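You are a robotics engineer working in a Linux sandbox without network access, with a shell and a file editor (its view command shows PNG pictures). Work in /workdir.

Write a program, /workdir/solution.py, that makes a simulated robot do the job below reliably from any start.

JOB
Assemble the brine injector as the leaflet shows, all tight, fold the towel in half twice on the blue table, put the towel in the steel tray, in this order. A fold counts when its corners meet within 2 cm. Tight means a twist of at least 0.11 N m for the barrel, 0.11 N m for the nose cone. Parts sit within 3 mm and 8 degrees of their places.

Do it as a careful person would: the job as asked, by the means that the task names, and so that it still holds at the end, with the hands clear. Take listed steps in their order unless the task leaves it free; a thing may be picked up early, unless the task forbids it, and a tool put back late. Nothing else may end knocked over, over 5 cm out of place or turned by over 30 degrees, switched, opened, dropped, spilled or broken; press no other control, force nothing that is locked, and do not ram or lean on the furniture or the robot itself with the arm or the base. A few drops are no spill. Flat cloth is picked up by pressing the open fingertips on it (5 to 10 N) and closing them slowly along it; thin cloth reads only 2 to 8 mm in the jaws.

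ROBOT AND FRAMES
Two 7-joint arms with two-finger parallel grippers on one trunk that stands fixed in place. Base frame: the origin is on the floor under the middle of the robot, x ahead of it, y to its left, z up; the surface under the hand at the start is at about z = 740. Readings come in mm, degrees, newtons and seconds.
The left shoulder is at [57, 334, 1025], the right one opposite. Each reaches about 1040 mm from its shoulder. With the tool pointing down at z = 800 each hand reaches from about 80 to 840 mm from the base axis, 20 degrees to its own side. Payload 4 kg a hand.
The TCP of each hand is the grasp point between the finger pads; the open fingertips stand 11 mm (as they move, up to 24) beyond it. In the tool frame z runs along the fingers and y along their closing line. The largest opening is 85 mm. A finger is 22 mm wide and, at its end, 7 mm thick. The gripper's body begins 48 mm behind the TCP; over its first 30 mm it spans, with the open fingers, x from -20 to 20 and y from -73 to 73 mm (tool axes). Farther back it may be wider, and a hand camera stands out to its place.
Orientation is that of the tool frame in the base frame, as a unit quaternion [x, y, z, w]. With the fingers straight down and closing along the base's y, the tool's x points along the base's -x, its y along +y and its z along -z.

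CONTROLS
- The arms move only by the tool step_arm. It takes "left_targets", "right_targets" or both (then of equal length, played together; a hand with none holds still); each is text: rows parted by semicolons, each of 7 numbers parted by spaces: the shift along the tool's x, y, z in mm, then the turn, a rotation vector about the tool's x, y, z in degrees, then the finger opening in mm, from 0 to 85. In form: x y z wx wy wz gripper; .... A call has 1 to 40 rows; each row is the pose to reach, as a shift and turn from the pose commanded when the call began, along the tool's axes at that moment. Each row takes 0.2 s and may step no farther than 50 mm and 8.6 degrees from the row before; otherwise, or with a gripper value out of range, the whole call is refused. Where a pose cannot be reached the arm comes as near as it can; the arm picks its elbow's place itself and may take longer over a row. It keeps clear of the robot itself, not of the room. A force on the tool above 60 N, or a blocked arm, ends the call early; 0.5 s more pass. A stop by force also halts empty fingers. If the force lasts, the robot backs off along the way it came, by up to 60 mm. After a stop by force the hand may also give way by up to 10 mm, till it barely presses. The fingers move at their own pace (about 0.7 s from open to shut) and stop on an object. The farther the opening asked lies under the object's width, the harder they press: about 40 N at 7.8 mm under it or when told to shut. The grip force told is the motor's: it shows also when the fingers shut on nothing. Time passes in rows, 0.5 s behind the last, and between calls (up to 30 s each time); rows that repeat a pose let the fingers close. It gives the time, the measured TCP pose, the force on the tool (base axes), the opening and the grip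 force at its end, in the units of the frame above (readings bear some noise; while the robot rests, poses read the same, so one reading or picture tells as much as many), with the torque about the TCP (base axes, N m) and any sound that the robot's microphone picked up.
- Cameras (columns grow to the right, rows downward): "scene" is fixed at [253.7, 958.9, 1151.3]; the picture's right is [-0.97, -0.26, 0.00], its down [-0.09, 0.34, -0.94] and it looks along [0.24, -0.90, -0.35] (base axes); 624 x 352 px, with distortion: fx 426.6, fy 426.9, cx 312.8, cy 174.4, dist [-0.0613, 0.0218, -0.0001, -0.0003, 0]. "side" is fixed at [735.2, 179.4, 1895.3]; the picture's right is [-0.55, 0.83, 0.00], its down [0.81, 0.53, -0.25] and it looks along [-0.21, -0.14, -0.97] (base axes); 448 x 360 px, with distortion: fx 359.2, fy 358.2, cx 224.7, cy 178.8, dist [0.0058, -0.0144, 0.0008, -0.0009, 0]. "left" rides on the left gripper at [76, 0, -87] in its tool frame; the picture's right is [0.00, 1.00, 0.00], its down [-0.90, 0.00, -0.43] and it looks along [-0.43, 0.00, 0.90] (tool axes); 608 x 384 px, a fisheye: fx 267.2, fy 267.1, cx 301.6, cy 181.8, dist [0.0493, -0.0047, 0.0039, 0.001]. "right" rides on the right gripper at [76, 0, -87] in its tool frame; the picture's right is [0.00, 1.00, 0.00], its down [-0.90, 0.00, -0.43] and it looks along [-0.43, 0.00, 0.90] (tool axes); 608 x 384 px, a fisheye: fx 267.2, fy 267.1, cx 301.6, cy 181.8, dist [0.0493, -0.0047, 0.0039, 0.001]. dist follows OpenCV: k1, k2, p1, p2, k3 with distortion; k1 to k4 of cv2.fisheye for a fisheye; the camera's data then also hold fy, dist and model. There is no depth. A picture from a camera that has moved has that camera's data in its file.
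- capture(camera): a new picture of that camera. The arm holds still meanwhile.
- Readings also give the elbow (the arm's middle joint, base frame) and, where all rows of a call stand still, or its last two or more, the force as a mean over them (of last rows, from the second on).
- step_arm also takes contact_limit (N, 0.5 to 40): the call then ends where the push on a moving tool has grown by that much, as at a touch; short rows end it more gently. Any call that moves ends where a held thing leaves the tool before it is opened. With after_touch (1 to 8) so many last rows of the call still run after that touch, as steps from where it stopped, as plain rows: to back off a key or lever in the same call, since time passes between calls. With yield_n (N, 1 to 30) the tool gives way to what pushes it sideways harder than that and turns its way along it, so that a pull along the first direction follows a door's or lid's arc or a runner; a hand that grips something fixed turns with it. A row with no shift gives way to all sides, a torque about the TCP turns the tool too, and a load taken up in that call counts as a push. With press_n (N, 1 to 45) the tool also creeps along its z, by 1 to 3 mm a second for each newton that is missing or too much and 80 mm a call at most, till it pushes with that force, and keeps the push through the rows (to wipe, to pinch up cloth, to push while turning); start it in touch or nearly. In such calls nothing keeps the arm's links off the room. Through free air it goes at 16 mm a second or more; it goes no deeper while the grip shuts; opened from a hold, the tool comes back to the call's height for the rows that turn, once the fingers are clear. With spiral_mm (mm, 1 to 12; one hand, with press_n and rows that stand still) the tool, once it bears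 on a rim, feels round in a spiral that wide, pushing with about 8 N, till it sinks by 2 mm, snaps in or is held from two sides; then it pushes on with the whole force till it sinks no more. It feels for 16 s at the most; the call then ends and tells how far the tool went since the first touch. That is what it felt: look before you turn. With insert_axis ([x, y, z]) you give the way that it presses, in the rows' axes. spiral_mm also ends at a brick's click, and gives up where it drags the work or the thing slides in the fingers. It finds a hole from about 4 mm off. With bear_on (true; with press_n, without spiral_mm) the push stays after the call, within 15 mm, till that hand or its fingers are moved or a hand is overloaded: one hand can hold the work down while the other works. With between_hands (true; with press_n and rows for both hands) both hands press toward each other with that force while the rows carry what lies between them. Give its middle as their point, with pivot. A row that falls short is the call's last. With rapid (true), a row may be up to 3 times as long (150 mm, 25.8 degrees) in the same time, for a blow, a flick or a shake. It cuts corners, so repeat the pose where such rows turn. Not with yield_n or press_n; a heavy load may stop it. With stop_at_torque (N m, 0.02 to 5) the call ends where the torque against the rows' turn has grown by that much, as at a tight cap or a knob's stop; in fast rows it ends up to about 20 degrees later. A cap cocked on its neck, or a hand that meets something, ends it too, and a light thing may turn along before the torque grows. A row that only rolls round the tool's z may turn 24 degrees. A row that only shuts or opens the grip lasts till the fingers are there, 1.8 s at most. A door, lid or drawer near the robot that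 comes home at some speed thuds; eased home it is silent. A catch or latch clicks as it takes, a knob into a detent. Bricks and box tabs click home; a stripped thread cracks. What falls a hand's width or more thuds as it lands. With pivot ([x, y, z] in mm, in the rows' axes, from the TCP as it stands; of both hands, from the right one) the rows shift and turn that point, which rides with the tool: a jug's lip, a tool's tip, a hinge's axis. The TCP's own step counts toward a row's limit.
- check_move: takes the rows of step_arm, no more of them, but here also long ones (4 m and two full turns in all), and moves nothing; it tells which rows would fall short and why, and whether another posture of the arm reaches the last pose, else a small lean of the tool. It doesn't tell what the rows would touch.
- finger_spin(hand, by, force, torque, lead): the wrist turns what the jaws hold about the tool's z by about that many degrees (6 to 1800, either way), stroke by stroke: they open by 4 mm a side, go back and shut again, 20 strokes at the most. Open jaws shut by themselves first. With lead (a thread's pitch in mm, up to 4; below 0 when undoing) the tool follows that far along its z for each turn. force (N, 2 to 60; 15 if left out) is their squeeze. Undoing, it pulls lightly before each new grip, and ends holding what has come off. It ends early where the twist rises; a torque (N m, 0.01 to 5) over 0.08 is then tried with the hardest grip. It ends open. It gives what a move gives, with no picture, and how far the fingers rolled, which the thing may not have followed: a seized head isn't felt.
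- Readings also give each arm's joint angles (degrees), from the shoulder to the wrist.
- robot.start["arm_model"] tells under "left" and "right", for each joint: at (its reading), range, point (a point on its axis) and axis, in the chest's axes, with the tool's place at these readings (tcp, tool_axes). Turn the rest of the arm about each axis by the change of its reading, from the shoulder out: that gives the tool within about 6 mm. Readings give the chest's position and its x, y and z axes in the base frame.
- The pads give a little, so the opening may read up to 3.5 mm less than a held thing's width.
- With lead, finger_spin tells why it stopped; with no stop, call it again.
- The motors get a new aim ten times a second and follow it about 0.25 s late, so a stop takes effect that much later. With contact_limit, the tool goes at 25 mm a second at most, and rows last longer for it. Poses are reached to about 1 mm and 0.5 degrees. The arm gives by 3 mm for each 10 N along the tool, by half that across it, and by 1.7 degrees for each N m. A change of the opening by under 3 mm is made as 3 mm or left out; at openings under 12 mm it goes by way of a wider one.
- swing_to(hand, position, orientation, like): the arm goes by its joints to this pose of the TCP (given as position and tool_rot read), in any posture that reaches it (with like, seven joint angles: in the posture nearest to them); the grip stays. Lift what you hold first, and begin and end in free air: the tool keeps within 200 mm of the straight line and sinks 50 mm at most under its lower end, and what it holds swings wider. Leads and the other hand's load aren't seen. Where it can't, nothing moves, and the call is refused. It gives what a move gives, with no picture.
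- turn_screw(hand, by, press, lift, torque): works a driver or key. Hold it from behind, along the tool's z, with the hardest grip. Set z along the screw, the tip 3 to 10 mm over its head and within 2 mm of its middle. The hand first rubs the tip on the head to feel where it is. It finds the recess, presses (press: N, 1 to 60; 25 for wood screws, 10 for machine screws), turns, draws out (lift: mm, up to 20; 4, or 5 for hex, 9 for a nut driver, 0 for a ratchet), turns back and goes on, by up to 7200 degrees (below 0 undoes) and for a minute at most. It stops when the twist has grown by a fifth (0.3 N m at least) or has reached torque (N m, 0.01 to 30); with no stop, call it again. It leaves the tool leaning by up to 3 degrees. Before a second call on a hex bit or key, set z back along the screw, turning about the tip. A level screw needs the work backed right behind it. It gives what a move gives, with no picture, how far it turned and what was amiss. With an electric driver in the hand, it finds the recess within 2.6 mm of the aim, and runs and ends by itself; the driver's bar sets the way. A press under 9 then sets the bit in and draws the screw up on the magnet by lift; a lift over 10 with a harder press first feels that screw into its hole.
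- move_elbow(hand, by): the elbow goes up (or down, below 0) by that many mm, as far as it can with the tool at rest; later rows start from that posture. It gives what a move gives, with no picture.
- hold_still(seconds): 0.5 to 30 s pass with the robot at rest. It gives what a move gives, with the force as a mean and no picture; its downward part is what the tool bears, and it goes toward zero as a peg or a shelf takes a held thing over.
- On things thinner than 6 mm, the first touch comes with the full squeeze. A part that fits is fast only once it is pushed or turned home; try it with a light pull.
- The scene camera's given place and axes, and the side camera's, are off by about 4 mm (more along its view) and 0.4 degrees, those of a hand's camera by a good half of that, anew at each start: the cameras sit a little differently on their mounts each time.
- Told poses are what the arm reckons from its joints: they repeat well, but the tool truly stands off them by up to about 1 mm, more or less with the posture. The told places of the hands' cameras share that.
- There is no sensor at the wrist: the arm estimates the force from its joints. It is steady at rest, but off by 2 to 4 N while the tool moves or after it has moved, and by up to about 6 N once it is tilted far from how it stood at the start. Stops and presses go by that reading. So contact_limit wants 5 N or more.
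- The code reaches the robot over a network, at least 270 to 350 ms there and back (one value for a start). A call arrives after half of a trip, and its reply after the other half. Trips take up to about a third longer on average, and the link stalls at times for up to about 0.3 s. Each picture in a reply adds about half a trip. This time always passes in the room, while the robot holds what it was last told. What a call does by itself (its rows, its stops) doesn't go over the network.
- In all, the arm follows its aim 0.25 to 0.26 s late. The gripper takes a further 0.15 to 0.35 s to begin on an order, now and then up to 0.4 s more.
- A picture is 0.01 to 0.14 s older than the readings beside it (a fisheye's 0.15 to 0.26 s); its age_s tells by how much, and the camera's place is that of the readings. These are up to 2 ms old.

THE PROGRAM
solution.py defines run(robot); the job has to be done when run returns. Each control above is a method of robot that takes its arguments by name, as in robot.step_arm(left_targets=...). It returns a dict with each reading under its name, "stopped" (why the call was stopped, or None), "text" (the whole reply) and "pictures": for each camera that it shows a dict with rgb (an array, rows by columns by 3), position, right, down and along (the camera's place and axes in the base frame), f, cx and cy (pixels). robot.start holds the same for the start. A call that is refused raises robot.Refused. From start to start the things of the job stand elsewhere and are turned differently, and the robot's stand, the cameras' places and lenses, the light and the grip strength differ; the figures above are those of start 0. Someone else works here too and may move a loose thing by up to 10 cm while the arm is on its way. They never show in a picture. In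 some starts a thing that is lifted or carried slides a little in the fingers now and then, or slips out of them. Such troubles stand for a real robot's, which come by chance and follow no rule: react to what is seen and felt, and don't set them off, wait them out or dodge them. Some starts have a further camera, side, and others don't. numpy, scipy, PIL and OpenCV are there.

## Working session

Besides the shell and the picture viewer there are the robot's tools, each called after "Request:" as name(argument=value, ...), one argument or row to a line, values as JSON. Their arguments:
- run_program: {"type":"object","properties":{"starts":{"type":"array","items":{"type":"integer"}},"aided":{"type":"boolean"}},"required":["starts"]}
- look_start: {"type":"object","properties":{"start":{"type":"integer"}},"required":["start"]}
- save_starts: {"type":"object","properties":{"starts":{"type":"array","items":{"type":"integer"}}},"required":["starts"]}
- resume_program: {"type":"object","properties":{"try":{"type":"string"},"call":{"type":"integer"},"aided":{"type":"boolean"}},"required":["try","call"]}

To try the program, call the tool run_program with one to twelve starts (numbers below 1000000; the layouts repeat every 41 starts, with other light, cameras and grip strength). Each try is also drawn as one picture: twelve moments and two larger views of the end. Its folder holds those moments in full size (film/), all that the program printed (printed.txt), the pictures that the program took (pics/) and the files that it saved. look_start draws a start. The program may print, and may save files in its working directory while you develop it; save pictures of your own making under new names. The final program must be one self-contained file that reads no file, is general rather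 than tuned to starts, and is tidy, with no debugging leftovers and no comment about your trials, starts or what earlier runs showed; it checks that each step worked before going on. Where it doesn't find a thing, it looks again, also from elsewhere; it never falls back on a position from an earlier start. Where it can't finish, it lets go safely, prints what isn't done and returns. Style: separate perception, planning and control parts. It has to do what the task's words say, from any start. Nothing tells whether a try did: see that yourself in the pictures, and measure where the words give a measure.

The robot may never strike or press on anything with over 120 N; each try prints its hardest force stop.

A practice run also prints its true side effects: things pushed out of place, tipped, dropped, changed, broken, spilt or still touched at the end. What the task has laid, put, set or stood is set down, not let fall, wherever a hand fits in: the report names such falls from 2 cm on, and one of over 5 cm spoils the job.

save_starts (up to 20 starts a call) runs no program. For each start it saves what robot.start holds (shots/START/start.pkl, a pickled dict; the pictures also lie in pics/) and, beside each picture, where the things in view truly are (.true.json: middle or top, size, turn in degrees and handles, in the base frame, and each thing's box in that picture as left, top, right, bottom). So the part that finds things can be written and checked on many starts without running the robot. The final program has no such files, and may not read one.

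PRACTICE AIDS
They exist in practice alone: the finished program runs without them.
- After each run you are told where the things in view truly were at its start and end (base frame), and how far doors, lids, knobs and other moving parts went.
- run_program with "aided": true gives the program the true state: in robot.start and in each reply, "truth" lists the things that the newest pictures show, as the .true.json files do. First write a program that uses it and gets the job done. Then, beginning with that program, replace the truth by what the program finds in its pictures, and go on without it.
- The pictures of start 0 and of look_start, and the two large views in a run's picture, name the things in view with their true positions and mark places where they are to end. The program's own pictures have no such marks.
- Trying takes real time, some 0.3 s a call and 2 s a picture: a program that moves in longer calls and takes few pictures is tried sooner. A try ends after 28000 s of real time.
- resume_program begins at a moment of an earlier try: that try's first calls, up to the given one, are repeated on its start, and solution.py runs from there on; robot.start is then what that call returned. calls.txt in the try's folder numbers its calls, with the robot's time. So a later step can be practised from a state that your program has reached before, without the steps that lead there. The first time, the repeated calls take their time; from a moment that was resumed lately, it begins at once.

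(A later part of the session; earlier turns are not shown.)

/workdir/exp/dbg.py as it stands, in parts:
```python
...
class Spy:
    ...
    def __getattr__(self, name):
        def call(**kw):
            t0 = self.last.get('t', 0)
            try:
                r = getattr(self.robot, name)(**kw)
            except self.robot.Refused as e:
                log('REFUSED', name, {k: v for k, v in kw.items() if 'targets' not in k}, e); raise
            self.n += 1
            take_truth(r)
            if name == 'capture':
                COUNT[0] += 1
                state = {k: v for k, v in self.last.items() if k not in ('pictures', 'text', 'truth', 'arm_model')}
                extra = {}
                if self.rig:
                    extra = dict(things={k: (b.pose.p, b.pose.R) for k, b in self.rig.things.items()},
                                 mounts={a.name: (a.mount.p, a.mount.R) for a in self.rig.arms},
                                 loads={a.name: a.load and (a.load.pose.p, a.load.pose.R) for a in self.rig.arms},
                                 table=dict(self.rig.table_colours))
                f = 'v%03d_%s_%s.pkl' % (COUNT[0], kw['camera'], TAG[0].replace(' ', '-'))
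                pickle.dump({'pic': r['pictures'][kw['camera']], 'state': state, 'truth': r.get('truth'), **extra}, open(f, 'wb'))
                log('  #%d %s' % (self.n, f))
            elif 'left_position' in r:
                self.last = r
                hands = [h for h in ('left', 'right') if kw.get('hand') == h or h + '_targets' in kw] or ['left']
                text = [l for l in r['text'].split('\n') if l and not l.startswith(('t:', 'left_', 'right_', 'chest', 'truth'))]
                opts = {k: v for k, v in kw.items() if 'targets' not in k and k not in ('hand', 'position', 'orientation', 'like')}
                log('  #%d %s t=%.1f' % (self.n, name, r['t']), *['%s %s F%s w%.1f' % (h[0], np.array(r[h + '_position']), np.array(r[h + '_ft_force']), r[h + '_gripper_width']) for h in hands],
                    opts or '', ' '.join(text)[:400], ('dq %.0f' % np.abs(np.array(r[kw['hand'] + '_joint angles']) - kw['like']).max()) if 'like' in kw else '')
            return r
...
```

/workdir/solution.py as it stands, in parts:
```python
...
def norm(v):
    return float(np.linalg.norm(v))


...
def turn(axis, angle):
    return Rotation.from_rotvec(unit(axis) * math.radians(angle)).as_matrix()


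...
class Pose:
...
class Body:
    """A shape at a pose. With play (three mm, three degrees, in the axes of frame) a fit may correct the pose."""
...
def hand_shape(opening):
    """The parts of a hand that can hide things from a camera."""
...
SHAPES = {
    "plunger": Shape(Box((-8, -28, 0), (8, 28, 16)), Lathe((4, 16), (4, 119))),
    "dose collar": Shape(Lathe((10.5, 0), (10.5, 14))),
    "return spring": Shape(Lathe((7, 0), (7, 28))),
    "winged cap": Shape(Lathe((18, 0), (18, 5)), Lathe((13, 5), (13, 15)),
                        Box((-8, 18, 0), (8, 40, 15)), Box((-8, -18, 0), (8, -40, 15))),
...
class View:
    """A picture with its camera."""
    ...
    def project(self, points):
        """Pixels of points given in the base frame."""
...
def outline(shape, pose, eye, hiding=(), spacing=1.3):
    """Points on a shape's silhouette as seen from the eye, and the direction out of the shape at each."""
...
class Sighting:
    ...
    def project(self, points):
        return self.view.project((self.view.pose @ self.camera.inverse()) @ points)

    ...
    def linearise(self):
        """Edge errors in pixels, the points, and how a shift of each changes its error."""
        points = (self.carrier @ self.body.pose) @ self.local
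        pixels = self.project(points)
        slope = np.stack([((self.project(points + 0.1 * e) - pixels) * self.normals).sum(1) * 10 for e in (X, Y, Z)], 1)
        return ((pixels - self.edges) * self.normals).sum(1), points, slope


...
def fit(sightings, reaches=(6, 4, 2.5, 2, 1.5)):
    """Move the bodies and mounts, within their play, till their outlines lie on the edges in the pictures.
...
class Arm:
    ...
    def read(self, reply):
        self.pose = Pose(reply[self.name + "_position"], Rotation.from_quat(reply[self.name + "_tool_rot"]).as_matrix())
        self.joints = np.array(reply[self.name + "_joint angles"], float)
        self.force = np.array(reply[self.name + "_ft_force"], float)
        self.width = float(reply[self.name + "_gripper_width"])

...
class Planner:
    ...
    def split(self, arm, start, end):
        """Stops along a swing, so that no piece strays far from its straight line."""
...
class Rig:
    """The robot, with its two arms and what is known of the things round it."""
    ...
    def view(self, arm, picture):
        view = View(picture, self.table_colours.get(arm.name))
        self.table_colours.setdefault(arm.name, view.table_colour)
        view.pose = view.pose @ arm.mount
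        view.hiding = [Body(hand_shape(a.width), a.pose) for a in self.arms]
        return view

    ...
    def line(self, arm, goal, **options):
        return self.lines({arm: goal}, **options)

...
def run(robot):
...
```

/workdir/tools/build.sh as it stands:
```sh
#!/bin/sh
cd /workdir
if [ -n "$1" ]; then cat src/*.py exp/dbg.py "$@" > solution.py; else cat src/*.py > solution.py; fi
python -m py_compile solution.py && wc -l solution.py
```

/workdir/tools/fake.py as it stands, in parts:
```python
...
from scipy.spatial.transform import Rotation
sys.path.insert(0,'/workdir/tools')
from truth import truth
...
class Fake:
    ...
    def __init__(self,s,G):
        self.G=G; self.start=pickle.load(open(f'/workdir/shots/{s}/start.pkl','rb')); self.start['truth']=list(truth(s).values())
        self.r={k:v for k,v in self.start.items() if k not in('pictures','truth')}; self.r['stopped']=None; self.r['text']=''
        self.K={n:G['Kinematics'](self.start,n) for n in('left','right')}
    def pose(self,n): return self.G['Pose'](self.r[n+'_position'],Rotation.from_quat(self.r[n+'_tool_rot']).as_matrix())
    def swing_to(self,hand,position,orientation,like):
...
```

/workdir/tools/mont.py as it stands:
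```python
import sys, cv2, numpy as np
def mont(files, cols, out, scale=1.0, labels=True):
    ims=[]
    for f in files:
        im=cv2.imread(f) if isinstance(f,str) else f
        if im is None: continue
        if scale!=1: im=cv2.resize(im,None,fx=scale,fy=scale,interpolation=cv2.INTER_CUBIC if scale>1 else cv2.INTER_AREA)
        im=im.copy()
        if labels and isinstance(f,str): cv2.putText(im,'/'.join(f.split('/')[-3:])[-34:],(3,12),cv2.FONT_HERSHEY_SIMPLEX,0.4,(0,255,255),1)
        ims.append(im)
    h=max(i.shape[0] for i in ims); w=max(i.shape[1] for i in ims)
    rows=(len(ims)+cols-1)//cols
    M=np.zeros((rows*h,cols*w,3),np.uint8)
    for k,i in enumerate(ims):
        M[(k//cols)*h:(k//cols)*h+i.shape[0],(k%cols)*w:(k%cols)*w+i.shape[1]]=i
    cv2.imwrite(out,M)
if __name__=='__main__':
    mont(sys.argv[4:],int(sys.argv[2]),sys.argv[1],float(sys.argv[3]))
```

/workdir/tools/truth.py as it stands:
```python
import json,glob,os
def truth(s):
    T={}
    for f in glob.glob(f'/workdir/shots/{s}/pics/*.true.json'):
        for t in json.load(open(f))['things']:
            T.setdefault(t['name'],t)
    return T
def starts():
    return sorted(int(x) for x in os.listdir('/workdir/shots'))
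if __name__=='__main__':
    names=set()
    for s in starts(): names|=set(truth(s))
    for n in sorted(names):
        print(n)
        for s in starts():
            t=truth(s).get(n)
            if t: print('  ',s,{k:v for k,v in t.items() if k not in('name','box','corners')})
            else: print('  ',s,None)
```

Request:
run_program(
  starts=[0,2,3,4,5,7,9,10,12,14,16,19],
  aided=true,
)

```text
start 0: the program ran to its end; ended at 127 s after 68 calls; force stops 0; side effects: none; picture: runs/005_start0/film.png
truly, at the start (base frame, mm): plunger middle [634.0, 310.0, 809.0], turned -90.0 degrees; dose collar middle [523.0, 210.0, 747.0], turned -112.0 degrees; return spring middle [573.0, 406.0, 754.0], turned 11.0 degrees; winged cap middle [509.0, 78.0, 747.0], turned 131.0 degrees; piston middle [484.0, 343.0, 759.0], turned 128.0 degrees; barrel middle [644.0, 432.0, 756.0], turned -141.0 degrees; nose cone middle [761.0, 369.0, 756.0], turned 128.0 degrees; needle middle [569.0, 277.0, 781.0], turned -90.0 degrees; needle guard middle [411.0, 442.0, 747.0], turned 40.0 degrees; wide nozzle middle [382.0, 141.0, 747.0], turned -44.0 degrees; towel middle [558.0, -160.0, 761.0], its own corners [[557.0, -99.0, 745.0], [647.0, -180.0, 750.0], [607.0, -212.0, 762.0], [453.0, -79.0, 743.0]], 30% lying open; blue table top [680.0, -75.0, 740.0], turned -90.0 degrees; tray top [592.0, -392.0, 744.0], turned -92.0 degrees; drying board middle [509.0, 310.0, 755.0], turned -90.0 degrees
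truly, at the end (base frame, mm): plunger middle [634.0, 310.0, 809.0], turned -90.0 degrees; dose collar middle [523.0, 210.0, 747.0], turned -112.0 degrees; return spring middle [573.0, 406.0, 754.0], turned 11.0 degrees; winged cap middle [509.0, 78.0, 747.0], turned 131.0 degrees; piston middle [484.0, 343.0, 759.0], turned 128.0 degrees; barrel middle [644.0, 432.0, 756.0], turned -141.0 degrees; nose cone middle [761.0, 369.0, 756.0], turned 128.0 degrees; needle middle [569.0, 277.0, 781.0], turned -90.0 degrees; needle guard middle [411.0, 442.0, 747.0], turned 40.0 degrees; wide nozzle middle [382.0, 141.0, 747.0], turned -44.0 degrees; towel middle [558.0, -160.0, 761.0], its own corners [[557.0, -99.0, 745.0], [647.0, -180.0, 750.0], [607.0, -212.0, 762.0], [453.0, -79.0, 743.0]], 30% lying open; blue table top [680.0, -75.0, 740.0], turned -90.0 degrees; tray top [592.0, -392.0, 744.0], turned -92.0 degrees; leaflet middle [806.0, 48.0, 873.0], turned -90.0 degrees; drying board middle [509.0, 310.0, 755.0], turned -90.0 degrees

start 2: the program ran to its end; ended at 129 s after 72 calls; force stops 0; side effects: none; picture: runs/005_start2/film.png
truly, at the start (base frame, mm): plunger middle [650.0, 300.0, 809.0], turned -96.0 degrees; dose collar middle [528.0, 257.0, 757.0], turned 54.0 degrees; return spring middle [806.0, 366.0, 754.0], turned 94.0 degrees; winged cap middle [379.0, 475.0, 747.0], turned 78.0 degrees; piston middle [396.0, 198.0, 749.0], turned -34.0 degrees; barrel middle [596.0, 417.0, 757.0], turned 133.0 degrees; nose cone middle [408.0, 297.0, 766.0], turned 35.0 degrees; needle middle [582.0, 273.0, 781.0], turned -96.0 degrees; needle guard middle [571.0, 189.0, 759.0], turned 9.0 degrees; wide nozzle middle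 [498.0, 387.0, 751.0], turned 119.0 degrees; towel middle [525.0, -96.0, 760.0], its own corners [[520.0, -44.0, 742.0], [625.0, -146.0, 743.0], [541.0, -140.0, 795.0], [400.0, -54.0, 743.0]], 27% lying open; blue table top [680.0, -75.0, 740.0], turned -90.0 degrees; tray top [520.0, -422.0, 744.0], turned -103.0 degrees; drying board middle [526.0, 312.0, 755.0], turned -96.0 degrees; leaflet middle [785.0, -38.0, 873.0], turned -105.0 degrees
truly, at the end (base frame, mm): plunger middle [650.0, 300.0, 809.0], turned -96.0 degrees; dose collar middle [528.0, 257.0, 757.0], turned 54.0 degrees; return spring middle [806.0, 366.0, 754.0], turned 94.0 degrees; winged cap middle [379.0, 475.0, 747.0], turned 78.0 degrees; piston middle [396.0, 198.0, 749.0], turned -34.0 degrees; barrel middle [596.0, 417.0, 757.0], turned 133.0 degrees; nose cone middle [408.0, 297.0, 766.0], turned 35.0 degrees; needle middle [582.0, 273.0, 781.0], turned -96.0 degrees; needle guard middle [571.0, 189.0, 759.0], turned 9.0 degrees; wide nozzle middle [498.0, 387.0, 751.0], turned 119.0 degrees; towel middle [525.0, -96.0, 760.0], its own corners [[520.0, -44.0, 742.0], [625.0, -146.0, 743.0], [541.0, -140.0, 795.0], [400.0, -54.0, 743.0]], 27% lying open; blue table top [680.0, -75.0, 740.0], turned -90.0 degrees; tray top [520.0, -422.0, 744.0], turned -103.0 degrees; leaflet middle [785.0, -38.0, 873.0], turned -105.0 degrees; drying board middle [526.0, 312.0, 755.0], turned -96.0 degrees

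start 3: the program ran to its end; ended at 140 s after 72 calls; force stops 0; side effects: none; picture: runs/005_start3/film.png
truly, at the start (base frame, mm): plunger middle [582.0, 318.0, 809.0], turned -86.0 degrees; dose collar middle [340.0, 151.0, 747.0], turned 162.0 degrees; return spring middle [378.0, 161.0, 754.0], turned -100.0 degrees; winged cap middle [465.0, 117.0, 747.0], turned -72.0 degrees; piston middle [607.0, 457.0, 749.0], turned -11.0 degrees; barrel middle [303.0, 209.0, 756.0], turned -98.0 degrees; nose cone middle [435.0, 257.0, 766.0], turned -52.0 degrees; needle middle [519.0, 280.0, 781.0], turned -86.0 degrees; needle guard middle [620.0, 361.0, 747.0], turned 97.0 degrees; wide nozzle middle [399.0, 91.0, 747.0], turned 59.0 degrees; towel middle [508.0, -124.0, 759.0], its own corners [[493.0, -53.0, 746.0], [603.0, -136.0, 750.0], [522.0, -156.0, 797.0], [399.0, -39.0, 743.0]], 29% lying open; blue table top [630.0, -75.0, 740.0], turned -90.0 degrees; tray top [511.0, -355.0, 744.0], turned -76.0 degrees; drying board middle [457.0, 309.0, 755.0], turned -86.0 degrees; steel tray middle [511.0, -355.0, 752.0], turned -76.0 degrees
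truly, at the end (base frame, mm): plunger middle [582.0, 318.0, 809.0], turned -86.0 degrees; dose collar middle [340.0, 151.0, 747.0], turned 162.0 degrees; return spring middle [378.0, 161.0, 754.0], turned -100.0 degrees; winged cap middle [479.0, 37.0, 747.0], turned -68.0 degrees; piston middle [607.0, 457.0, 749.0], turned -11.0 degrees; barrel middle [303.0, 209.0, 756.0], turned -98.0 degrees; nose cone middle [435.0, 257.0, 766.0], turned -52.0 degrees; needle middle [519.0, 280.0, 781.0], turned -86.0 degrees; needle guard middle [620.0, 361.0, 747.0], turned 97.0 degrees; wide nozzle middle [399.0, 91.0, 747.0], turned 59.0 degrees; towel middle [508.0, -124.0, 759.0], its own corners [[493.0, -53.0, 746.0], [603.0, -136.0, 750.0], [522.0, -156.0, 797.0], [399.0, -39.0, 743.0]], 29% lying open; blue table top [630.0, -75.0, 740.0], turned -90.0 degrees; tray top [511.0, -355.0, 744.0], turned -76.0 degrees; drying board middle [457.0, 309.0, 755.0], turned -86.0 degrees; leaflet middle [853.0, -36.0, 873.0], turned -87.0 degrees; steel tray middle [511.0, -355.0, 752.0], turned -76.0 degrees

start 4: the program ran to its end; ended at 123 s after 69 calls; force stops 0; side effects: none; picture: runs/005_start4/film.png
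truly, at the start (base frame, mm): plunger middle [615.0, 370.0, 809.0], turned -90.0 degrees; dose collar middle [492.0, 300.0, 752.0], turned 175.0 degrees; return spring middle [423.0, 238.0, 754.0], turned 75.0 degrees; winged cap middle [454.0, 124.0, 747.0], turned 122.0 degrees; piston middle [400.0, 349.0, 759.0], turned -112.0 degrees; barrel middle [530.0, 243.0, 768.0], turned -32.0 degrees; nose cone middle [410.0, 488.0, 756.0], turned -117.0 degrees; needle middle [550.0, 337.0, 781.0], turned -90.0 degrees; needle guard middle [314.0, 298.0, 747.0], turned 128.0 degrees; wide nozzle middle [318.0, 382.0, 747.0], turned -105.0 degrees; towel middle [514.0, -7.0, 761.0], its own corners [[512.0, 36.0, 741.0], [616.0, 1.0, 762.0], [521.0, -47.0, 799.0], [409.0, 49.0, 743.0]], 25% lying open; blue table top [630.0, -25.0, 740.0], turned -90.0 degrees; tray top [455.0, -397.0, 744.0], turned -104.0 degrees; drying board middle [490.0, 370.0, 755.0], turned -90.0 degrees; leaflet middle [735.0, 50.0, 873.0], turned -101.0 degrees
truly, at the end (base frame, mm): plunger middle [615.0, 370.0, 809.0], turned -90.0 degrees; dose collar middle [492.0, 300.0, 752.0], turned 175.0 degrees; return spring middle [423.0, 238.0, 754.0], turned 75.0 degrees; winged cap middle [454.0, 124.0, 747.0], turned 122.0 degrees; piston middle [400.0, 349.0, 759.0], turned -112.0 degrees; barrel middle [530.0, 243.0, 768.0], turned -32.0 degrees; nose cone middle [410.0, 488.0, 756.0], turned -117.0 degrees; needle middle [550.0, 337.0, 781.0], turned -90.0 degrees; needle guard middle [314.0, 298.0, 747.0], turned 128.0 degrees; wide nozzle middle [318.0, 382.0, 747.0], turned -105.0 degrees; towel middle [514.0, -7.0, 761.0], its own corners [[512.0, 36.0, 741.0], [616.0, 1.0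, 762.0], [521.0, -47.0, 799.0], [409.0, 49.0, 743.0]], 25% lying open; blue table top [630.0, -25.0, 740.0], turned -90.0 degrees; tray top [455.0, -397.0, 744.0], turned -104.0 degrees; leaflet middle [735.0, 50.0, 873.0], turned -101.0 degrees; drying board middle [490.0, 370.0, 755.0], turned -90.0 degrees

start 5: the program ran to its end; ended at 127 s after 66 calls; force stops 0; side effects: none; picture: runs/005_start5/film.png
truly, at the start (base frame, mm): plunger middle [565.0, 270.0, 809.0], turned -90.0 degrees; dose collar middle [349.0, 239.0, 757.0], turned 46.0 degrees; return spring middle [453.0, 401.0, 754.0], turned -169.0 degrees; winged cap middle [387.0, -23.0, 747.0], turned -133.0 degrees; piston middle [345.0, 432.0, 749.0], turned -40.0 degrees; barrel middle [252.0, 370.0, 756.0], turned 109.0 degrees; nose cone middle [380.0, 137.0, 756.0], turned 85.0 degrees; needle middle [500.0, 237.0, 781.0], turned -90.0 degrees; needle guard middle [377.0, 84.0, 747.0], turned 58.0 degrees; wide nozzle middle [423.0, 400.0, 747.0], turned 10.0 degrees; towel middle [469.0, -171.0, 759.0], its own corners [[486.0, -116.0, 743.0], [555.0, -183.0, 756.0], [480.0, -217.0, 796.0], [361.0, -81.0, 743.0]], 30% lying open; blue table top [580.0, -125.0, 740.0], turned -90.0 degrees; tray top [546.0, -422.0, 744.0], turned -111.0 degrees; drying board middle [440.0, 270.0, 755.0], turned -90.0 degrees; leaflet middle [725.0, 62.0, 873.0], turned -87.0 degrees; steel tray middle [546.0, -422.0, 752.0], turned -111.0 degrees
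truly, at the end (base frame, mm): plunger middle [565.0, 270.0, 809.0], turned -90.0 degrees; dose collar middle [349.0, 239.0, 757.0], turned 46.0 degrees; return spring middle [453.0, 401.0, 754.0], turned -169.0 degrees; winged cap middle [387.0, -23.0, 747.0], turned -133.0 degrees; piston middle [345.0, 432.0, 749.0], turned -40.0 degrees; barrel middle [252.0, 370.0, 756.0], turned 109.0 degrees; nose cone middle [380.0, 137.0, 756.0], turned 85.0 degrees; needle middle [500.0, 237.0, 781.0], turned -90.0 degrees; needle guard middle [377.0, 84.0, 747.0], turned 58.0 degrees; wide nozzle middle [423.0, 400.0, 747.0], turned 10.0 degrees; towel middle [469.0, -171.0, 759.0], its own corners [[486.0, -116.0, 743.0], [555.0, -183.0, 756.0], [480.0, -217.0, 796.0], [361.0, -81.0, 743.0]], 30% lying open; blue table top [580.0, -125.0, 740.0], turned -90.0 degrees; tray top [546.0, -422.0, 744.0], turned -111.0 degrees; leaflet middle [725.0, 62.0, 873.0], turned -87.0 degrees; drying board middle [440.0, 270.0, 755.0], turned -90.0 degrees; steel tray middle [546.0, -422.0, 752.0], turned -111.0 degrees

start 7: the program ran to its end; ended at 129 s after 68 calls; force stops 0; side effects: none; picture: runs/005_start7/film.png
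truly, at the start (base frame, mm): plunger middle [762.0, 447.0, 809.0], turned -80.0 degrees; dose collar middle [620.0, 544.0, 747.0], turned -168.0 degrees; return spring middle [539.0, 464.0, 764.0], turned -61.0 degrees; winged cap middle [544.0, 224.0, 747.0], turned 17.0 degrees; piston middle [443.0, 242.0, 749.0], turned 37.0 degrees; barrel middle [399.0, 459.0, 756.0], turned 81.0 degrees; nose cone middle [589.0, 372.0, 766.0], turned -24.0 degrees; needle middle [704.0, 404.0, 781.0], turned -80.0 degrees; needle guard middle [521.0, 412.0, 757.0], turned 84.0 degrees; wide nozzle middle [811.0, 431.0, 747.0], turned -112.0 degrees; towel middle [587.0, 17.0, 759.0], its own corners [[602.0, 77.0, 743.0], [671.0, -45.0, 751.0], [540.0, -7.0, 806.0], [481.0, 109.0, 744.0]], 31% lying open; blue table top [730.0, 25.0, 740.0], turned -90.0 degrees; tray top [563.0, -287.0, 744.0], turned -115.0 degrees; drying board middle [639.0, 426.0, 755.0], turned -80.0 degrees
truly, at the end (base frame, mm): plunger middle [762.0, 447.0, 809.0], turned -80.0 degrees; dose collar middle [620.0, 544.0, 747.0], turned -168.0 degrees; return spring middle [539.0, 464.0, 764.0], turned -61.0 degrees; winged cap middle [544.0, 224.0, 747.0], turned 17.0 degrees; piston middle [443.0, 242.0, 749.0], turned 37.0 degrees; barrel middle [399.0, 459.0, 756.0], turned 81.0 degrees; nose cone middle [589.0, 372.0, 766.0], turned -24.0 degrees; needle middle [704.0, 404.0, 781.0], turned -80.0 degrees; needle guard middle [521.0, 412.0, 757.0], turned 84.0 degrees; wide nozzle middle [811.0, 431.0, 747.0], turned -112.0 degrees; towel middle [587.0, 17.0, 759.0], its own corners [[602.0, 77.0, 743.0], [671.0, -45.0, 751.0], [540.0, -7.0, 806.0], [481.0, 109.0, 744.0]], 31% lying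 open; blue table top [730.0, 25.0, 740.0], turned -90.0 degrees; tray top [563.0, -287.0, 744.0], turned -115.0 degrees; leaflet middle [878.0, 49.0, 873.0], turned -101.0 degrees; drying board middle [639.0, 426.0, 755.0], turned -80.0 degrees

start 9: the program ran to its end; ended at 141 s after 69 calls; force stops 0; side effects: none; picture: runs/005_start9/film.png
truly, at the start (base frame, mm): plunger middle [779.0, 337.0, 809.0], turned -88.0 degrees; dose collar middle [617.0, 218.0, 747.0], turned 164.0 degrees; return spring middle [837.0, 386.0, 754.0], turned 62.0 degrees; winged cap middle [564.0, 56.0, 747.0], turned -152.0 degrees; piston middle [887.0, 254.0, 749.0], turned 75.0 degrees; barrel middle [588.0, 291.0, 766.0], turned 21.0 degrees; nose cone middle [714.0, 240.0, 763.0], turned -179.0 degrees; needle middle [715.0, 302.0, 781.0], turned -88.0 degrees; needle guard middle [533.0, 195.0, 747.0], turned 99.0 degrees; wide nozzle middle [653.0, 448.0, 747.0], turned -18.0 degrees; towel middle [654.0, -173.0, 759.0], its own corners [[650.0, -129.0, 741.0], [747.0, -199.0, 750.0], [663.0, -209.0, 787.0], [557.0, -80.0, 745.0]], 26% lying open; blue table top [780.0, -75.0, 740.0], turned -90.0 degrees; tray top [627.0, -426.0, 744.0], turned -114.0 degrees; drying board middle [654.0, 333.0, 755.0], turned -88.0 degrees; steel tray middle [627.0, -426.0, 752.0], turned -114.0 degrees
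truly, at the end (base frame, mm): plunger middle [779.0, 337.0, 809.0], turned -88.0 degrees; dose collar middle [617.0, 218.0, 747.0], turned 164.0 degrees; return spring middle [837.0, 386.0, 754.0], turned 62.0 degrees; winged cap middle [564.0, 56.0, 747.0], turned -152.0 degrees; piston middle [887.0, 254.0, 749.0], turned 75.0 degrees; barrel middle [588.0, 291.0, 766.0], turned 21.0 degrees; nose cone middle [714.0, 240.0, 763.0], turned -179.0 degrees; needle middle [715.0, 302.0, 781.0], turned -88.0 degrees; needle guard middle [533.0, 195.0, 747.0], turned 99.0 degrees; wide nozzle middle [653.0, 448.0, 747.0], turned -18.0 degrees; towel middle [654.0, -173.0, 759.0], its own corners [[650.0, -129.0, 741.0], [747.0, -199.0, 750.0], [663.0, -209.0, 787.0], [557.0, -80.0, 745.0]], 26% lying open; blue table top [780.0, -75.0, 740.0], turned -90.0 degrees; tray top [627.0, -426.0, 744.0], turned -114.0 degrees; leaflet middle [966.0, -13.0, 873.0], turned -94.0 degrees; drying board middle [654.0, 333.0, 755.0], turned -88.0 degrees

start 10: the program ran to its end; ended at 127 s after 68 calls; force stops 0; side effects: none; picture: runs/005_start10/film.png
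truly, at the start (base frame, mm): plunger middle [715.0, 320.0, 809.0], turned -90.0 degrees; dose collar middle [742.0, 200.0, 750.0], turned 71.0 degrees; return spring middle [720.0, 455.0, 754.0], turned 75.0 degrees; winged cap middle [468.0, 67.0, 747.0], turned 124.0 degrees; piston middle [494.0, 213.0, 749.0], turned -156.0 degrees; barrel middle [477.0, 359.0, 767.0], turned -65.0 degrees; nose cone middle [423.0, 281.0, 762.0], turned 36.0 degrees; needle middle [650.0, 287.0, 781.0], turned -90.0 degrees; needle guard middle [657.0, 187.0, 759.0], turned 95.0 degrees; wide nozzle middle [555.0, 163.0, 747.0], turned 164.0 degrees; towel middle [586.0, -155.0, 760.0], its own corners [[617.0, -106.0, 741.0], [687.0, -210.0, 766.0], [559.0, -197.0, 804.0], [550.0, -42.0, 742.0]], 29% lying open; blue table top [730.0, -75.0, 740.0], turned -90.0 degrees; tray top [608.0, -486.0, 744.0], turned -70.0 degrees; drying board middle [590.0, 320.0, 755.0], turned -90.0 degrees
truly, at the end (base frame, mm): plunger middle [715.0, 320.0, 809.0], turned -90.0 degrees; dose collar middle [742.0, 200.0, 750.0], turned 71.0 degrees; return spring middle [720.0, 455.0, 754.0], turned 75.0 degrees; winged cap middle [468.0, 67.0, 747.0], turned 124.0 degrees; piston middle [494.0, 213.0, 749.0], turned -156.0 degrees; barrel middle [477.0, 359.0, 767.0], turned -65.0 degrees; nose cone middle [423.0, 281.0, 762.0], turned 36.0 degrees; needle middle [650.0, 287.0, 781.0], turned -90.0 degrees; needle guard middle [657.0, 187.0, 759.0], turned 95.0 degrees; wide nozzle middle [555.0, 163.0, 747.0], turned 164.0 degrees; towel middle [586.0, -155.0, 760.0], its own corners [[617.0, -106.0, 741.0], [687.0, -210.0, 766.0], [559.0, -197.0, 804.0], [550.0, -42.0, 742.0]],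 29% lying open; blue table top [730.0, -75.0, 740.0], turned -90.0 degrees; tray top [608.0, -486.0, 744.0], turned -70.0 degrees; leaflet middle [845.0, -49.0, 873.0], turned -93.0 degrees; drying board middle [590.0, 320.0, 755.0], turned -90.0 degrees

start 12: the program ran to its end; ended at 151 s after 74 calls; force stops 0; side effects: none; picture: runs/005_start12/film.png
truly, at the start (base frame, mm): plunger middle [520.0, 321.0, 809.0], turned -84.0 degrees; dose collar middle [264.0, 434.0, 747.0], turned 6.0 degrees; return spring middle [383.0, 32.0, 754.0], turned -42.0 degrees; winged cap middle [489.0, 469.0, 747.0], turned 14.0 degrees; piston middle [271.0, 114.0, 749.0], turned 86.0 degrees; barrel middle [407.0, 450.0, 756.0], turned -113.0 degrees; nose cone middle [306.0, 292.0, 766.0], turned 43.0 degrees; needle middle [458.0, 282.0, 781.0], turned -84.0 degrees; needle guard middle [465.0, 170.0, 759.0], turned -9.0 degrees; wide nozzle middle [575.0, 295.0, 747.0], turned 4.0 degrees; towel middle [354.0, -110.0, 759.0], its own corners [[349.0, -50.0, 747.0], [441.0, -103.0, 783.0], [328.0, -131.0, 786.0], [245.0, -59.0, 744.0]], 25% lying open; blue table top [530.0, -75.0, 740.0], turned -90.0 degrees; tray top [490.0, -496.0, 744.0], turned -88.0 degrees; drying board middle [395.0, 309.0, 755.0], turned -84.0 degrees; leaflet middle [727.0, -86.0, 873.0], turned -84.0 degrees
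truly, at the end (base frame, mm): plunger middle [520.0, 321.0, 809.0], turned -84.0 degrees; dose collar middle [264.0, 434.0, 747.0], turned 6.0 degrees; return spring middle [383.0, 32.0, 754.0], turned -42.0 degrees; winged cap middle [489.0, 469.0, 747.0], turned 14.0 degrees; piston middle [271.0, 114.0, 749.0], turned 86.0 degrees; barrel middle [407.0, 450.0, 756.0], turned -113.0 degrees; nose cone middle [306.0, 292.0, 766.0], turned 43.0 degrees; needle middle [458.0, 282.0, 781.0], turned -84.0 degrees; needle guard middle [465.0, 170.0, 759.0], turned -9.0 degrees; wide nozzle middle [575.0, 295.0, 747.0], turned 4.0 degrees; towel middle [354.0, -110.0, 759.0], its own corners [[349.0, -50.0, 747.0], [441.0, -103.0, 783.0], [328.0, -131.0, 786.0], [245.0, -59.0, 744.0]], 25% lying open; blue table top [530.0, -75.0, 740.0], turned -90.0 degrees; tray top [490.0, -496.0, 744.0], turned -88.0 degrees; drying board middle [395.0, 309.0, 755.0], turned -84.0 degrees; leaflet middle [727.0, -86.0, 873.0], turned -84.0 degrees

start 14: the program ran to its end; ended at 128 s after 72 calls; force stops 0; side effects: none; picture: runs/005_start14/film.png
truly, at the start (base frame, mm): plunger middle [604.0, 325.0, 809.0], turned -89.0 degrees; dose collar middle [559.0, 355.0, 757.0], turned -51.0 degrees; return spring middle [510.0, 453.0, 754.0], turned -161.0 degrees; winged cap middle [527.0, 38.0, 747.0], turned 31.0 degrees; piston middle [387.0, 179.0, 749.0], turned 165.0 degrees; barrel middle [552.0, 228.0, 768.0], turned 0.0 degrees; nose cone middle [344.0, 90.0, 756.0], turned 150.0 degrees; needle middle [540.0, 291.0, 781.0], turned -89.0 degrees; needle guard middle [611.0, 238.0, 747.0], turned 63.0 degrees; wide nozzle middle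 [571.0, 170.0, 759.0], turned -46.0 degrees; towel middle [529.0, -79.0, 757.0], its own corners [[554.0, -38.0, 743.0], [631.0, -133.0, 766.0], [513.0, -189.0, 741.0], [462.0, 45.0, 745.0]], 34% lying open; blue table top [630.0, -75.0, 740.0], turned -90.0 degrees; tray top [549.0, -408.0, 744.0], turned -90.0 degrees; drying board middle [479.0, 323.0, 755.0], turned -89.0 degrees; leaflet middle [779.0, -40.0, 873.0], turned -111.0 degrees
truly, at the end (base frame, mm): plunger middle [604.0, 325.0, 809.0], turned -89.0 degrees; dose collar middle [559.0, 355.0, 757.0], turned -51.0 degrees; return spring middle [510.0, 453.0, 754.0], turned -161.0 degrees; winged cap middle [527.0, 38.0, 747.0], turned 31.0 degrees; piston middle [387.0, 179.0, 749.0], turned 165.0 degrees; barrel middle [552.0, 228.0, 768.0], turned 0.0 degrees; nose cone middle [344.0, 90.0, 756.0], turned 150.0 degrees; needle middle [540.0, 291.0, 781.0], turned -89.0 degrees; needle guard middle [611.0, 238.0, 747.0], turned 63.0 degrees; wide nozzle middle [571.0, 170.0, 759.0], turned -46.0 degrees; towel middle [529.0, -79.0, 757.0], its own corners [[554.0, -38.0, 743.0], [631.0, -133.0, 766.0], [513.0, -189.0, 741.0], [462.0, 45.0, 745.0]], 34% lying open; blue table top [630.0, -75.0, 740.0], turned -90.0 degrees; tray top [549.0, -408.0, 744.0], turned -90.0 degrees; leaflet middle [779.0, -40.0, 873.0], turned -111.0 degrees; drying board middle [479.0, 323.0, 755.0], turned -89.0 degrees

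start 16: the program ran to its end; ended at 135 s after 75 calls; force stops 0; side effects: none; picture: runs/005_start16/film.png
truly, at the start (base frame, mm): plunger middle [615.0, 420.0, 809.0], turned -90.0 degrees; dose collar middle [369.0, 350.0, 752.0], turned 72.0 degrees; return spring middle [541.0, 339.0, 746.0], turned 180.0 degrees; winged cap middle [439.0, 185.0, 747.0], turned -67.0 degrees; piston middle [689.0, 379.0, 749.0], turned 116.0 degrees; barrel middle [432.0, 538.0, 756.0], turned 46.0 degrees; nose cone middle [440.0, 289.0, 756.0], turned 91.0 degrees; needle middle [550.0, 387.0, 781.0], turned -90.0 degrees; needle guard middle [486.0, 348.0, 747.0], turned 7.0 degrees; wide nozzle middle [354.0, 491.0, 747.0], turned -177.0 degrees; towel middle [489.0, -43.0, 758.0], its own corners [[483.0, 4.0, 741.0], [581.0, -114.0, 741.0], [476.0, -88.0, 794.0], [389.0, 56.0, 743.0]], 34% lying open; blue table top [630.0, 25.0, 740.0], turned -90.0 degrees; tray top [459.0, -318.0, 744.0], turned -88.0 degrees; drying board middle [490.0, 420.0, 755.0], turned -90.0 degrees; leaflet middle [734.0, 82.0, 873.0], turned -94.0 degrees
truly, at the end (base frame, mm): plunger middle [615.0, 420.0, 809.0], turned -90.0 degrees; dose collar middle [369.0, 350.0, 752.0], turned 72.0 degrees; return spring middle [541.0, 339.0, 746.0], turned 180.0 degrees; winged cap middle [439.0, 185.0, 747.0], turned -67.0 degrees; piston middle [689.0, 379.0, 749.0], turned 116.0 degrees; barrel middle [432.0, 538.0, 756.0], turned 46.0 degrees; nose cone middle [388.0, 274.0, 756.0], turned 93.0 degrees; needle middle [550.0, 387.0, 781.0], turned -90.0 degrees; needle guard middle [486.0, 348.0, 747.0], turned 7.0 degrees; wide nozzle middle [354.0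, 491.0, 747.0], turned -177.0 degrees; towel middle [489.0, -43.0, 758.0], its own corners [[483.0, 4.0, 741.0], [581.0, -114.0, 741.0], [476.0, -88.0, 794.0], [389.0, 56.0, 743.0]], 34% lying open; blue table top [630.0, 25.0, 740.0], turned -90.0 degrees; tray top [459.0, -318.0, 744.0], turned -88.0 degrees; leaflet middle [734.0, 82.0, 873.0], turned -94.0 degrees; drying board middle [490.0, 420.0, 755.0], turned -90.0 degrees

start 19: the program ran to its end; ended at 121 s after 68 calls; force stops 0; side effects: none; picture: runs/005_start19/film.png
truly, at the start (base frame, mm): plunger middle [649.0, 428.0, 809.0], turned -96.0 degrees; dose collar middle [409.0, 447.0, 757.0], turned -174.0 degrees; return spring middle [542.0, 574.0, 754.0], turned 37.0 degrees; winged cap middle [410.0, 142.0, 747.0], turned 58.0 degrees; piston middle [464.0, 335.0, 749.0], turned -51.0 degrees; barrel middle [531.0, 243.0, 756.0], turned -81.0 degrees; nose cone middle [518.0, 330.0, 756.0], turned 180.0 degrees; needle middle [581.0, 402.0, 781.0], turned -96.0 degrees; needle guard middle [368.0, 425.0, 757.0], turned -133.0 degrees; wide nozzle middle [385.0, 542.0, 747.0], turned -127.0 degrees; towel middle [556.0, 18.0, 760.0], its own corners [[577.0, 79.0, 746.0], [647.0, -11.0, 751.0], [537.0, -7.0, 787.0], [482.0, 125.0, 745.0]], 26% lying open; blue table top [680.0, 25.0, 740.0], turned -90.0 degrees; tray top [564.0, -243.0, 744.0], turned -87.0 degrees; drying board middle [525.0, 442.0, 755.0], turned -96.0 degrees
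truly, at the end (base frame, mm): plunger middle [649.0, 428.0, 809.0], turned -96.0 degrees; dose collar middle [409.0, 447.0, 757.0], turned -174.0 degrees; return spring middle [542.0, 574.0, 754.0], turned 37.0 degrees; winged cap middle [410.0, 142.0, 747.0], turned 58.0 degrees; piston middle [464.0, 335.0, 749.0], turned -51.0 degrees; barrel middle [531.0, 243.0, 756.0], turned -81.0 degrees; nose cone middle [518.0, 330.0, 756.0], turned 180.0 degrees; needle middle [581.0, 402.0, 781.0], turned -96.0 degrees; needle guard middle [368.0, 425.0, 757.0], turned -133.0 degrees; wide nozzle middle [385.0, 542.0, 747.0], turned -127.0 degrees; towel middle [556.0, 18.0, 760.0], its own corners [[577.0, 79.0, 746.0], [647.0, -11.0, 751.0], [537.0, -7.0, 787.0], [482.0, 125.0, 745.0]], 26% lying open; blue table top [680.0, 25.0, 740.0], turned -90.0 degrees; tray top [564.0, -243.0, 744.0], turned -87.0 degrees; drying board middle [525.0, 442.0, 755.0], turned -96.0 degrees; leaflet middle [876.0, 143.0, 873.0], turned -85.0 degrees; steel tray middle [564.0, -243.0, 752.0], turned -87.0 degrees
```

```bash
cd /workdir; grep -h -c . runs/005*/log.txt; grep -E "FAIL|REFUSED|leaf" runs/005*/log.txt | cut -c1-260; head -30 runs/005_start0/log.txt | cut -c1-200
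```

```text
70
70
76
74
77
70
74
74
71
68
70
71
runs/005_start0/log.txt:leaf [714.   42.7 740. ] 0.0 0.8695851023703307
runs/005_start10/log.txt:leaf [747.3 -34.7 740. ] -3.5 0.9482645495162725
runs/005_start12/log.txt:leaf [634.  -89.3 740. ] 6.000000000000001 0.8558951676270933
runs/005_start14/log.txt:leaf [688.7  -9.3 740. ] -21.0 0.9362251396829718
runs/005_start16/log.txt:leaf [638.   93.3 740. ] -3.5 0.9673744387338822
runs/005_start19/log.txt:leaf [779.3 138.7 740. ] 5.0 0.953089175935189
runs/005_start2/log.txt:leaf [690.  -17.3 740. ] -15.000000000000002 0.9606297426376237
runs/005_start3/log.txt:leaf [755.3 -38.7 740. ] 3.5 0.8939367131201914
runs/005_start4/log.txt:leaf [639.3  74.7 740. ] -11.5 0.922987708621509
runs/005_start5/log.txt:leaf [630.   49.3 740. ] 3.5 0.9598958415908573
runs/005_start7/log.txt:leaf [784.7  69.3 740. ] -10.499999999999998 0.8911551641695429
runs/005_start9/log.txt:leaf [868.7 -12.  740. ] -3.0000000000000004 0.9619956418313979
  #1 swing_to t=8.4 l [ 632.8  255.1 1065. ] F[ 0.3 -0.7  0.5] w85.2   dq 2
  #2 v001_left_over.pkl
  #3 swing_to t=19.3 r [ 633.  -244.5 1065.2] F[-0.9  0.8 -0.1] w85.2   dq 2
  #4 v002_right_over.pkl
leaf [714.   42.7 740. ] 0.0 0.8695851023703307
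  #5 swing_to t=24.5 r [ 499.9 -400.5 1000.1] F[ 0.4 -1.2  0.2] w85.2   dq 1
  #6 swing_to t=26.0 l [634.3 298.8 940.8] F[ 0.5 -0.9  0.1] w85.2   dq 1
  #7 v003_left_survey.pkl
  #8 swing_to t=28.8 l [484.2 298.1 941.4] F[ 0.2 -0.6  0.8] w85.2   dq 2
  #9 v004_left_survey.pkl
  #10 swing_to t=31.0 l [377.9 289.1 946.5] F[ 1.1 -1.  -1.8] w85.2   dq 3
  #11 v005_left_survey.pkl
  #12 swing_to t=35.4 l [631.4 186.7 891.5] F[-1.6  0.6 -2.2] w85.2   dq 1
  #13 v006_left_stand.pkl
  #14 swing_to t=38.8 l [580.7 173.3 911.6] F[ 0.3 -0.6  0.1] w85.2   dq 3
  #15 v007_left_stand.pkl
  #16 swing_to t=44.7 l [618.1 149.3 891.5] F[0.1 0.  0.1] w85.2   dq 1
  #17 v008_left_stand.pkl
  #18 swing_to t=47.4 l [631.8 319.5 872.7] F[-0.4 -0.3 -0.2] w85.2   dq 1
  #19 v009_left_plunger.pkl
  #20 swing_to t=49.7 l [550.  350.8 982.9] F[ 0.  -0.3 -1.1] w85.2   dq 1
  #21 swing_to t=51.1 l [550.4 350.6 932.4] F[1.4 0.  0.5] w85.2   dq 1
  #22 v010_left_plunger.pkl
  #23 swing_to t=54.3 l [530.6 215.9 810.4] F[ 1.2  0.5 -0.3] w85.2   dq 1
  #24 v011_left_dose-collar.pkl
  #25 swing_to t=56.5 l [516.5 302.  870.9] F[ 0.3 -0.4 -1.4] w85.2   dq 1
  #26 v012_left_dose-collar.pkl
  #27 swing_to t=59.0 l [580.4 412.2 868. ] F[-0.5 -0.1 -0.9] w85.2   dq 1
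  #28 swing_to t=60.3 l [580.7 412.3 817.9] F[ 0.2 -2.2  0.4] w85.2   dq 1
  #29 v013_left_return-spring.pkl
```

```bash
cd /workdir
cat > tools/common.py <<'E'
import sys,glob,pickle,json,os,time
sys.path.insert(0,'/workdir/src'); sys.path.insert(0,'/workdir/tools')
for _f in sorted(glob.glob('/workdir/src/*.py')): exec(compile(open(_f).read(),_f,'exec'))
from mont import mont
from truth import truth,starts
np.set_printoptions(precision=2,suppress=True,linewidth=170)
I=Pose(np.zeros(3))
def tool(v,n): return Pose(v.state[n+'_position'],Rotation.from_quat(v.state[n+'_tool_rot']).as_matrix())
def loadv(f,mount=None):
    d=pickle.load(open(f,'rb')); cam=os.path.basename(f).split('_')[1]
    v=View(d['pic'],d.get('table',{}).get(cam)); v.state=d['state']; v.data=d; v.file=f; v.cam=cam; v.told=v.pose
    v.truth={{'steel tray':'tray'}.get(t['name'],t['name']):t for t in d.get('truth') or []}
    if mount is None and 'mounts' in d: mount=Pose(*d['mounts'][cam])
    if mount is not None: v.pose=v.pose@mount
    v.hiding=[Body(hand_shape(v.state[n+'_gripper_width']),tool(v,n)) for n in('left','right')]
    return v
def files(run,s,tag='*',cam='*'): return sorted(glob.glob('/workdir/runs/%03d_start%d/v*_%s_%s.pkl'%(run,s,cam,tag.replace(' ','-'))))
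def runstarts(run): return sorted(int(d.split('start')[1]) for d in glob.glob('/workdir/runs/%03d_start*'%run))
def start_views(s,run=None):
    st=pickle.load(open(f'/workdir/shots/{s}/start.pkl' if run is None else '/workdir/runs/%03d_start%d/start.pkl'%(run,s),'rb'))
    class Rb: start=st
    rig=Rig(Rb)
    return rig,[rig.view(a,st['pictures'][a.name]) for a in rig.arms]
def rectify(v,origin,ax,ay,w,h,s):
    gx,gy=np.meshgrid(np.arange(int(w*s))/s,np.arange(int(h*s))/s)
    P=origin+gx[...,None]*ax+gy[...,None]*ay
    uv=v.project(P).astype(np.float32)
    return cv2.remap(v.rgb,uv[...,0],uv[...,1],cv2.INTER_LANCZOS4)
def save(f,rgb): cv2.imwrite(f,np.ascontiguousarray(rgb[:,:,::-1]))
def grid(im,s,x0,y0,step=20):
    im=np.ascontiguousarray(im)
    for x in range(int(np.ceil(x0/step))*step,int(x0+im.shape[1]/s),step):
        cv2.line(im,(int((x-x0)*s),0),(int((x-x0)*s),im.shape[0]),(0,255,0),1); cv2.putText(im,str(x),(int((x-x0)*s)+2,10),0,0.4,(255,255,0))
    for y in range(int(np.ceil(y0/step))*step,int(y0+im.shape[0]/s),step):
        cv2.line(im,(0,int((y-y0)*s)),(im.shape[1],int((y-y0)*s)),(0,255,0),1); cv2.putText(im,str(y),(2,int((y-y0)*s)-2),0,0.4,(255,255,0))
    return im
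def gam(im,g=0.6): return (255*(im/255.)**g).astype(np.uint8)
def label(im,t,y=12):
    im=np.ascontiguousarray(im); cv2.putText(im,str(t),(2,y),0,0.45,(0,0,0),3); cv2.putText(im,str(t),(2,y),0,0.45,(0,255,255),1); return im
def crop(v,p,half,size,g=0.75):
    """BGR crop round a 3D point, half = mm"""
    c=v.project(p); h=half*v.focal[0]/norm(p-v.pose.p)
    gx,gy=np.meshgrid(*[np.linspace(-h,h,size)]*2)
    return np.ascontiguousarray(gam(cv2.remap(v.rgb,np.float32(gx+c[0]),np.float32(gy+c[1]),cv2.INTER_CUBIC),g)[:,:,::-1])
def draw(v,bodies,p,half,size,g=0.75):
    im=crop(v,p,half,size,g); c=v.project(p); h=half*v.focal[0]/norm(p-v.pose.p)
    for b in bodies:
        pts,_=outline(b.shape,b.pose,v.pose.p,(),half/25)
        for q in (v.project(pts)-c+h)*(size-1)/(2*h):
            x,y=q.round().astype(int)
            if 0<=x<size and 0<=y<size: im[y:y+2,x:x+2]=(0,255,0)
    return im
def overlay(s,scale=4,pad=14,size=None):
    pts=s.project(s.body.pose@s.local)
    if len(pts)==0: return np.zeros((50,50,3),np.uint8)
    lo=np.maximum(pts.min(0)-pad,0).astype(int); hi=(pts.max(0)+pad).astype(int)
    crop=gam(s.view.rgb,0.75)[lo[1]:hi[1],lo[0]:hi[0],::-1]
    if size: scale=size/max(crop.shape[:2])
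    im=cv2.resize(crop,None,fx=scale,fy=scale,interpolation=cv2.INTER_CUBIC)
    for p,e,t in zip(pts,s.edges,s.trust):
        q=((p-lo+0.5)*scale-0.5).round().astype(int); cv2.circle(im,tuple(map(int,q)),1,(0,0,255),-1)
        if t>0.3: q=((e-lo+0.5)*scale-0.5).round().astype(int); cv2.circle(im,tuple(map(int,q)),1,(0,255,0),-1)
    return im
def tune(build,d,free,reach=(4,3,2,1.5,1.5),verbose=True):
    """build(d) -> list of lists of sightings. Coordinate search on dims."""
    d=np.array(d,float)
    def cost(dd,r):
        num=den=0
        for S in build(dd):
            fit(S,(r,r))
            for s in S:
                e=s.linearise()[0]; num+=(s.trust*np.exp(-0.5*(e/(0.45*r))**2)).sum(); den+=len(e)
        return -num/den
    for r in reach:
        h=0.17*r
        for i in free:
            e=np.zeros(len(d)); e[i]=h
            a,b,c=cost(d-e,r),cost(d,r),cost(d+e,r)
            cur=a-2*b+c
            st=np.clip(0.5*(a-c)/cur,-1.5,1.5) if cur>1e-5 else (np.sign(a-c) if abs(a-c)>1e-3 else 0)
            d=d+st*e
        if verbose: print(r,d,round(cost(d,r),3),flush=True)
    return d
def true_body(t):
    shape=SHAPES[t['name']]
    R=turn(Z,t['yaw']+(90 if t['name'] in('plunger','winged cap') else 0))@turn(Y,t['tilt'])
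    return Body(shape,Pose(np.array(t['centre'])-R@shape.middle,R))
E
python -c "
import sys; sys.path.insert(0,'tools')
from common import *
ims=[]
for n,h in(('barrel',55),('return spring',24),('wide nozzle',30),('needle guard',38)):
  for s in (0,2,3,4,14,16):
    v=loadv(files(5,s,n)[0]); t=v.truth[n]
    ims.append(label(crop(v,np.array(t['centre']),h,300),'%d y%d t%d'%(s,t['yaw'],t['tilt'])))
mont(ims,6,'tmp/a.png')
"
```

```text
(no output)
```

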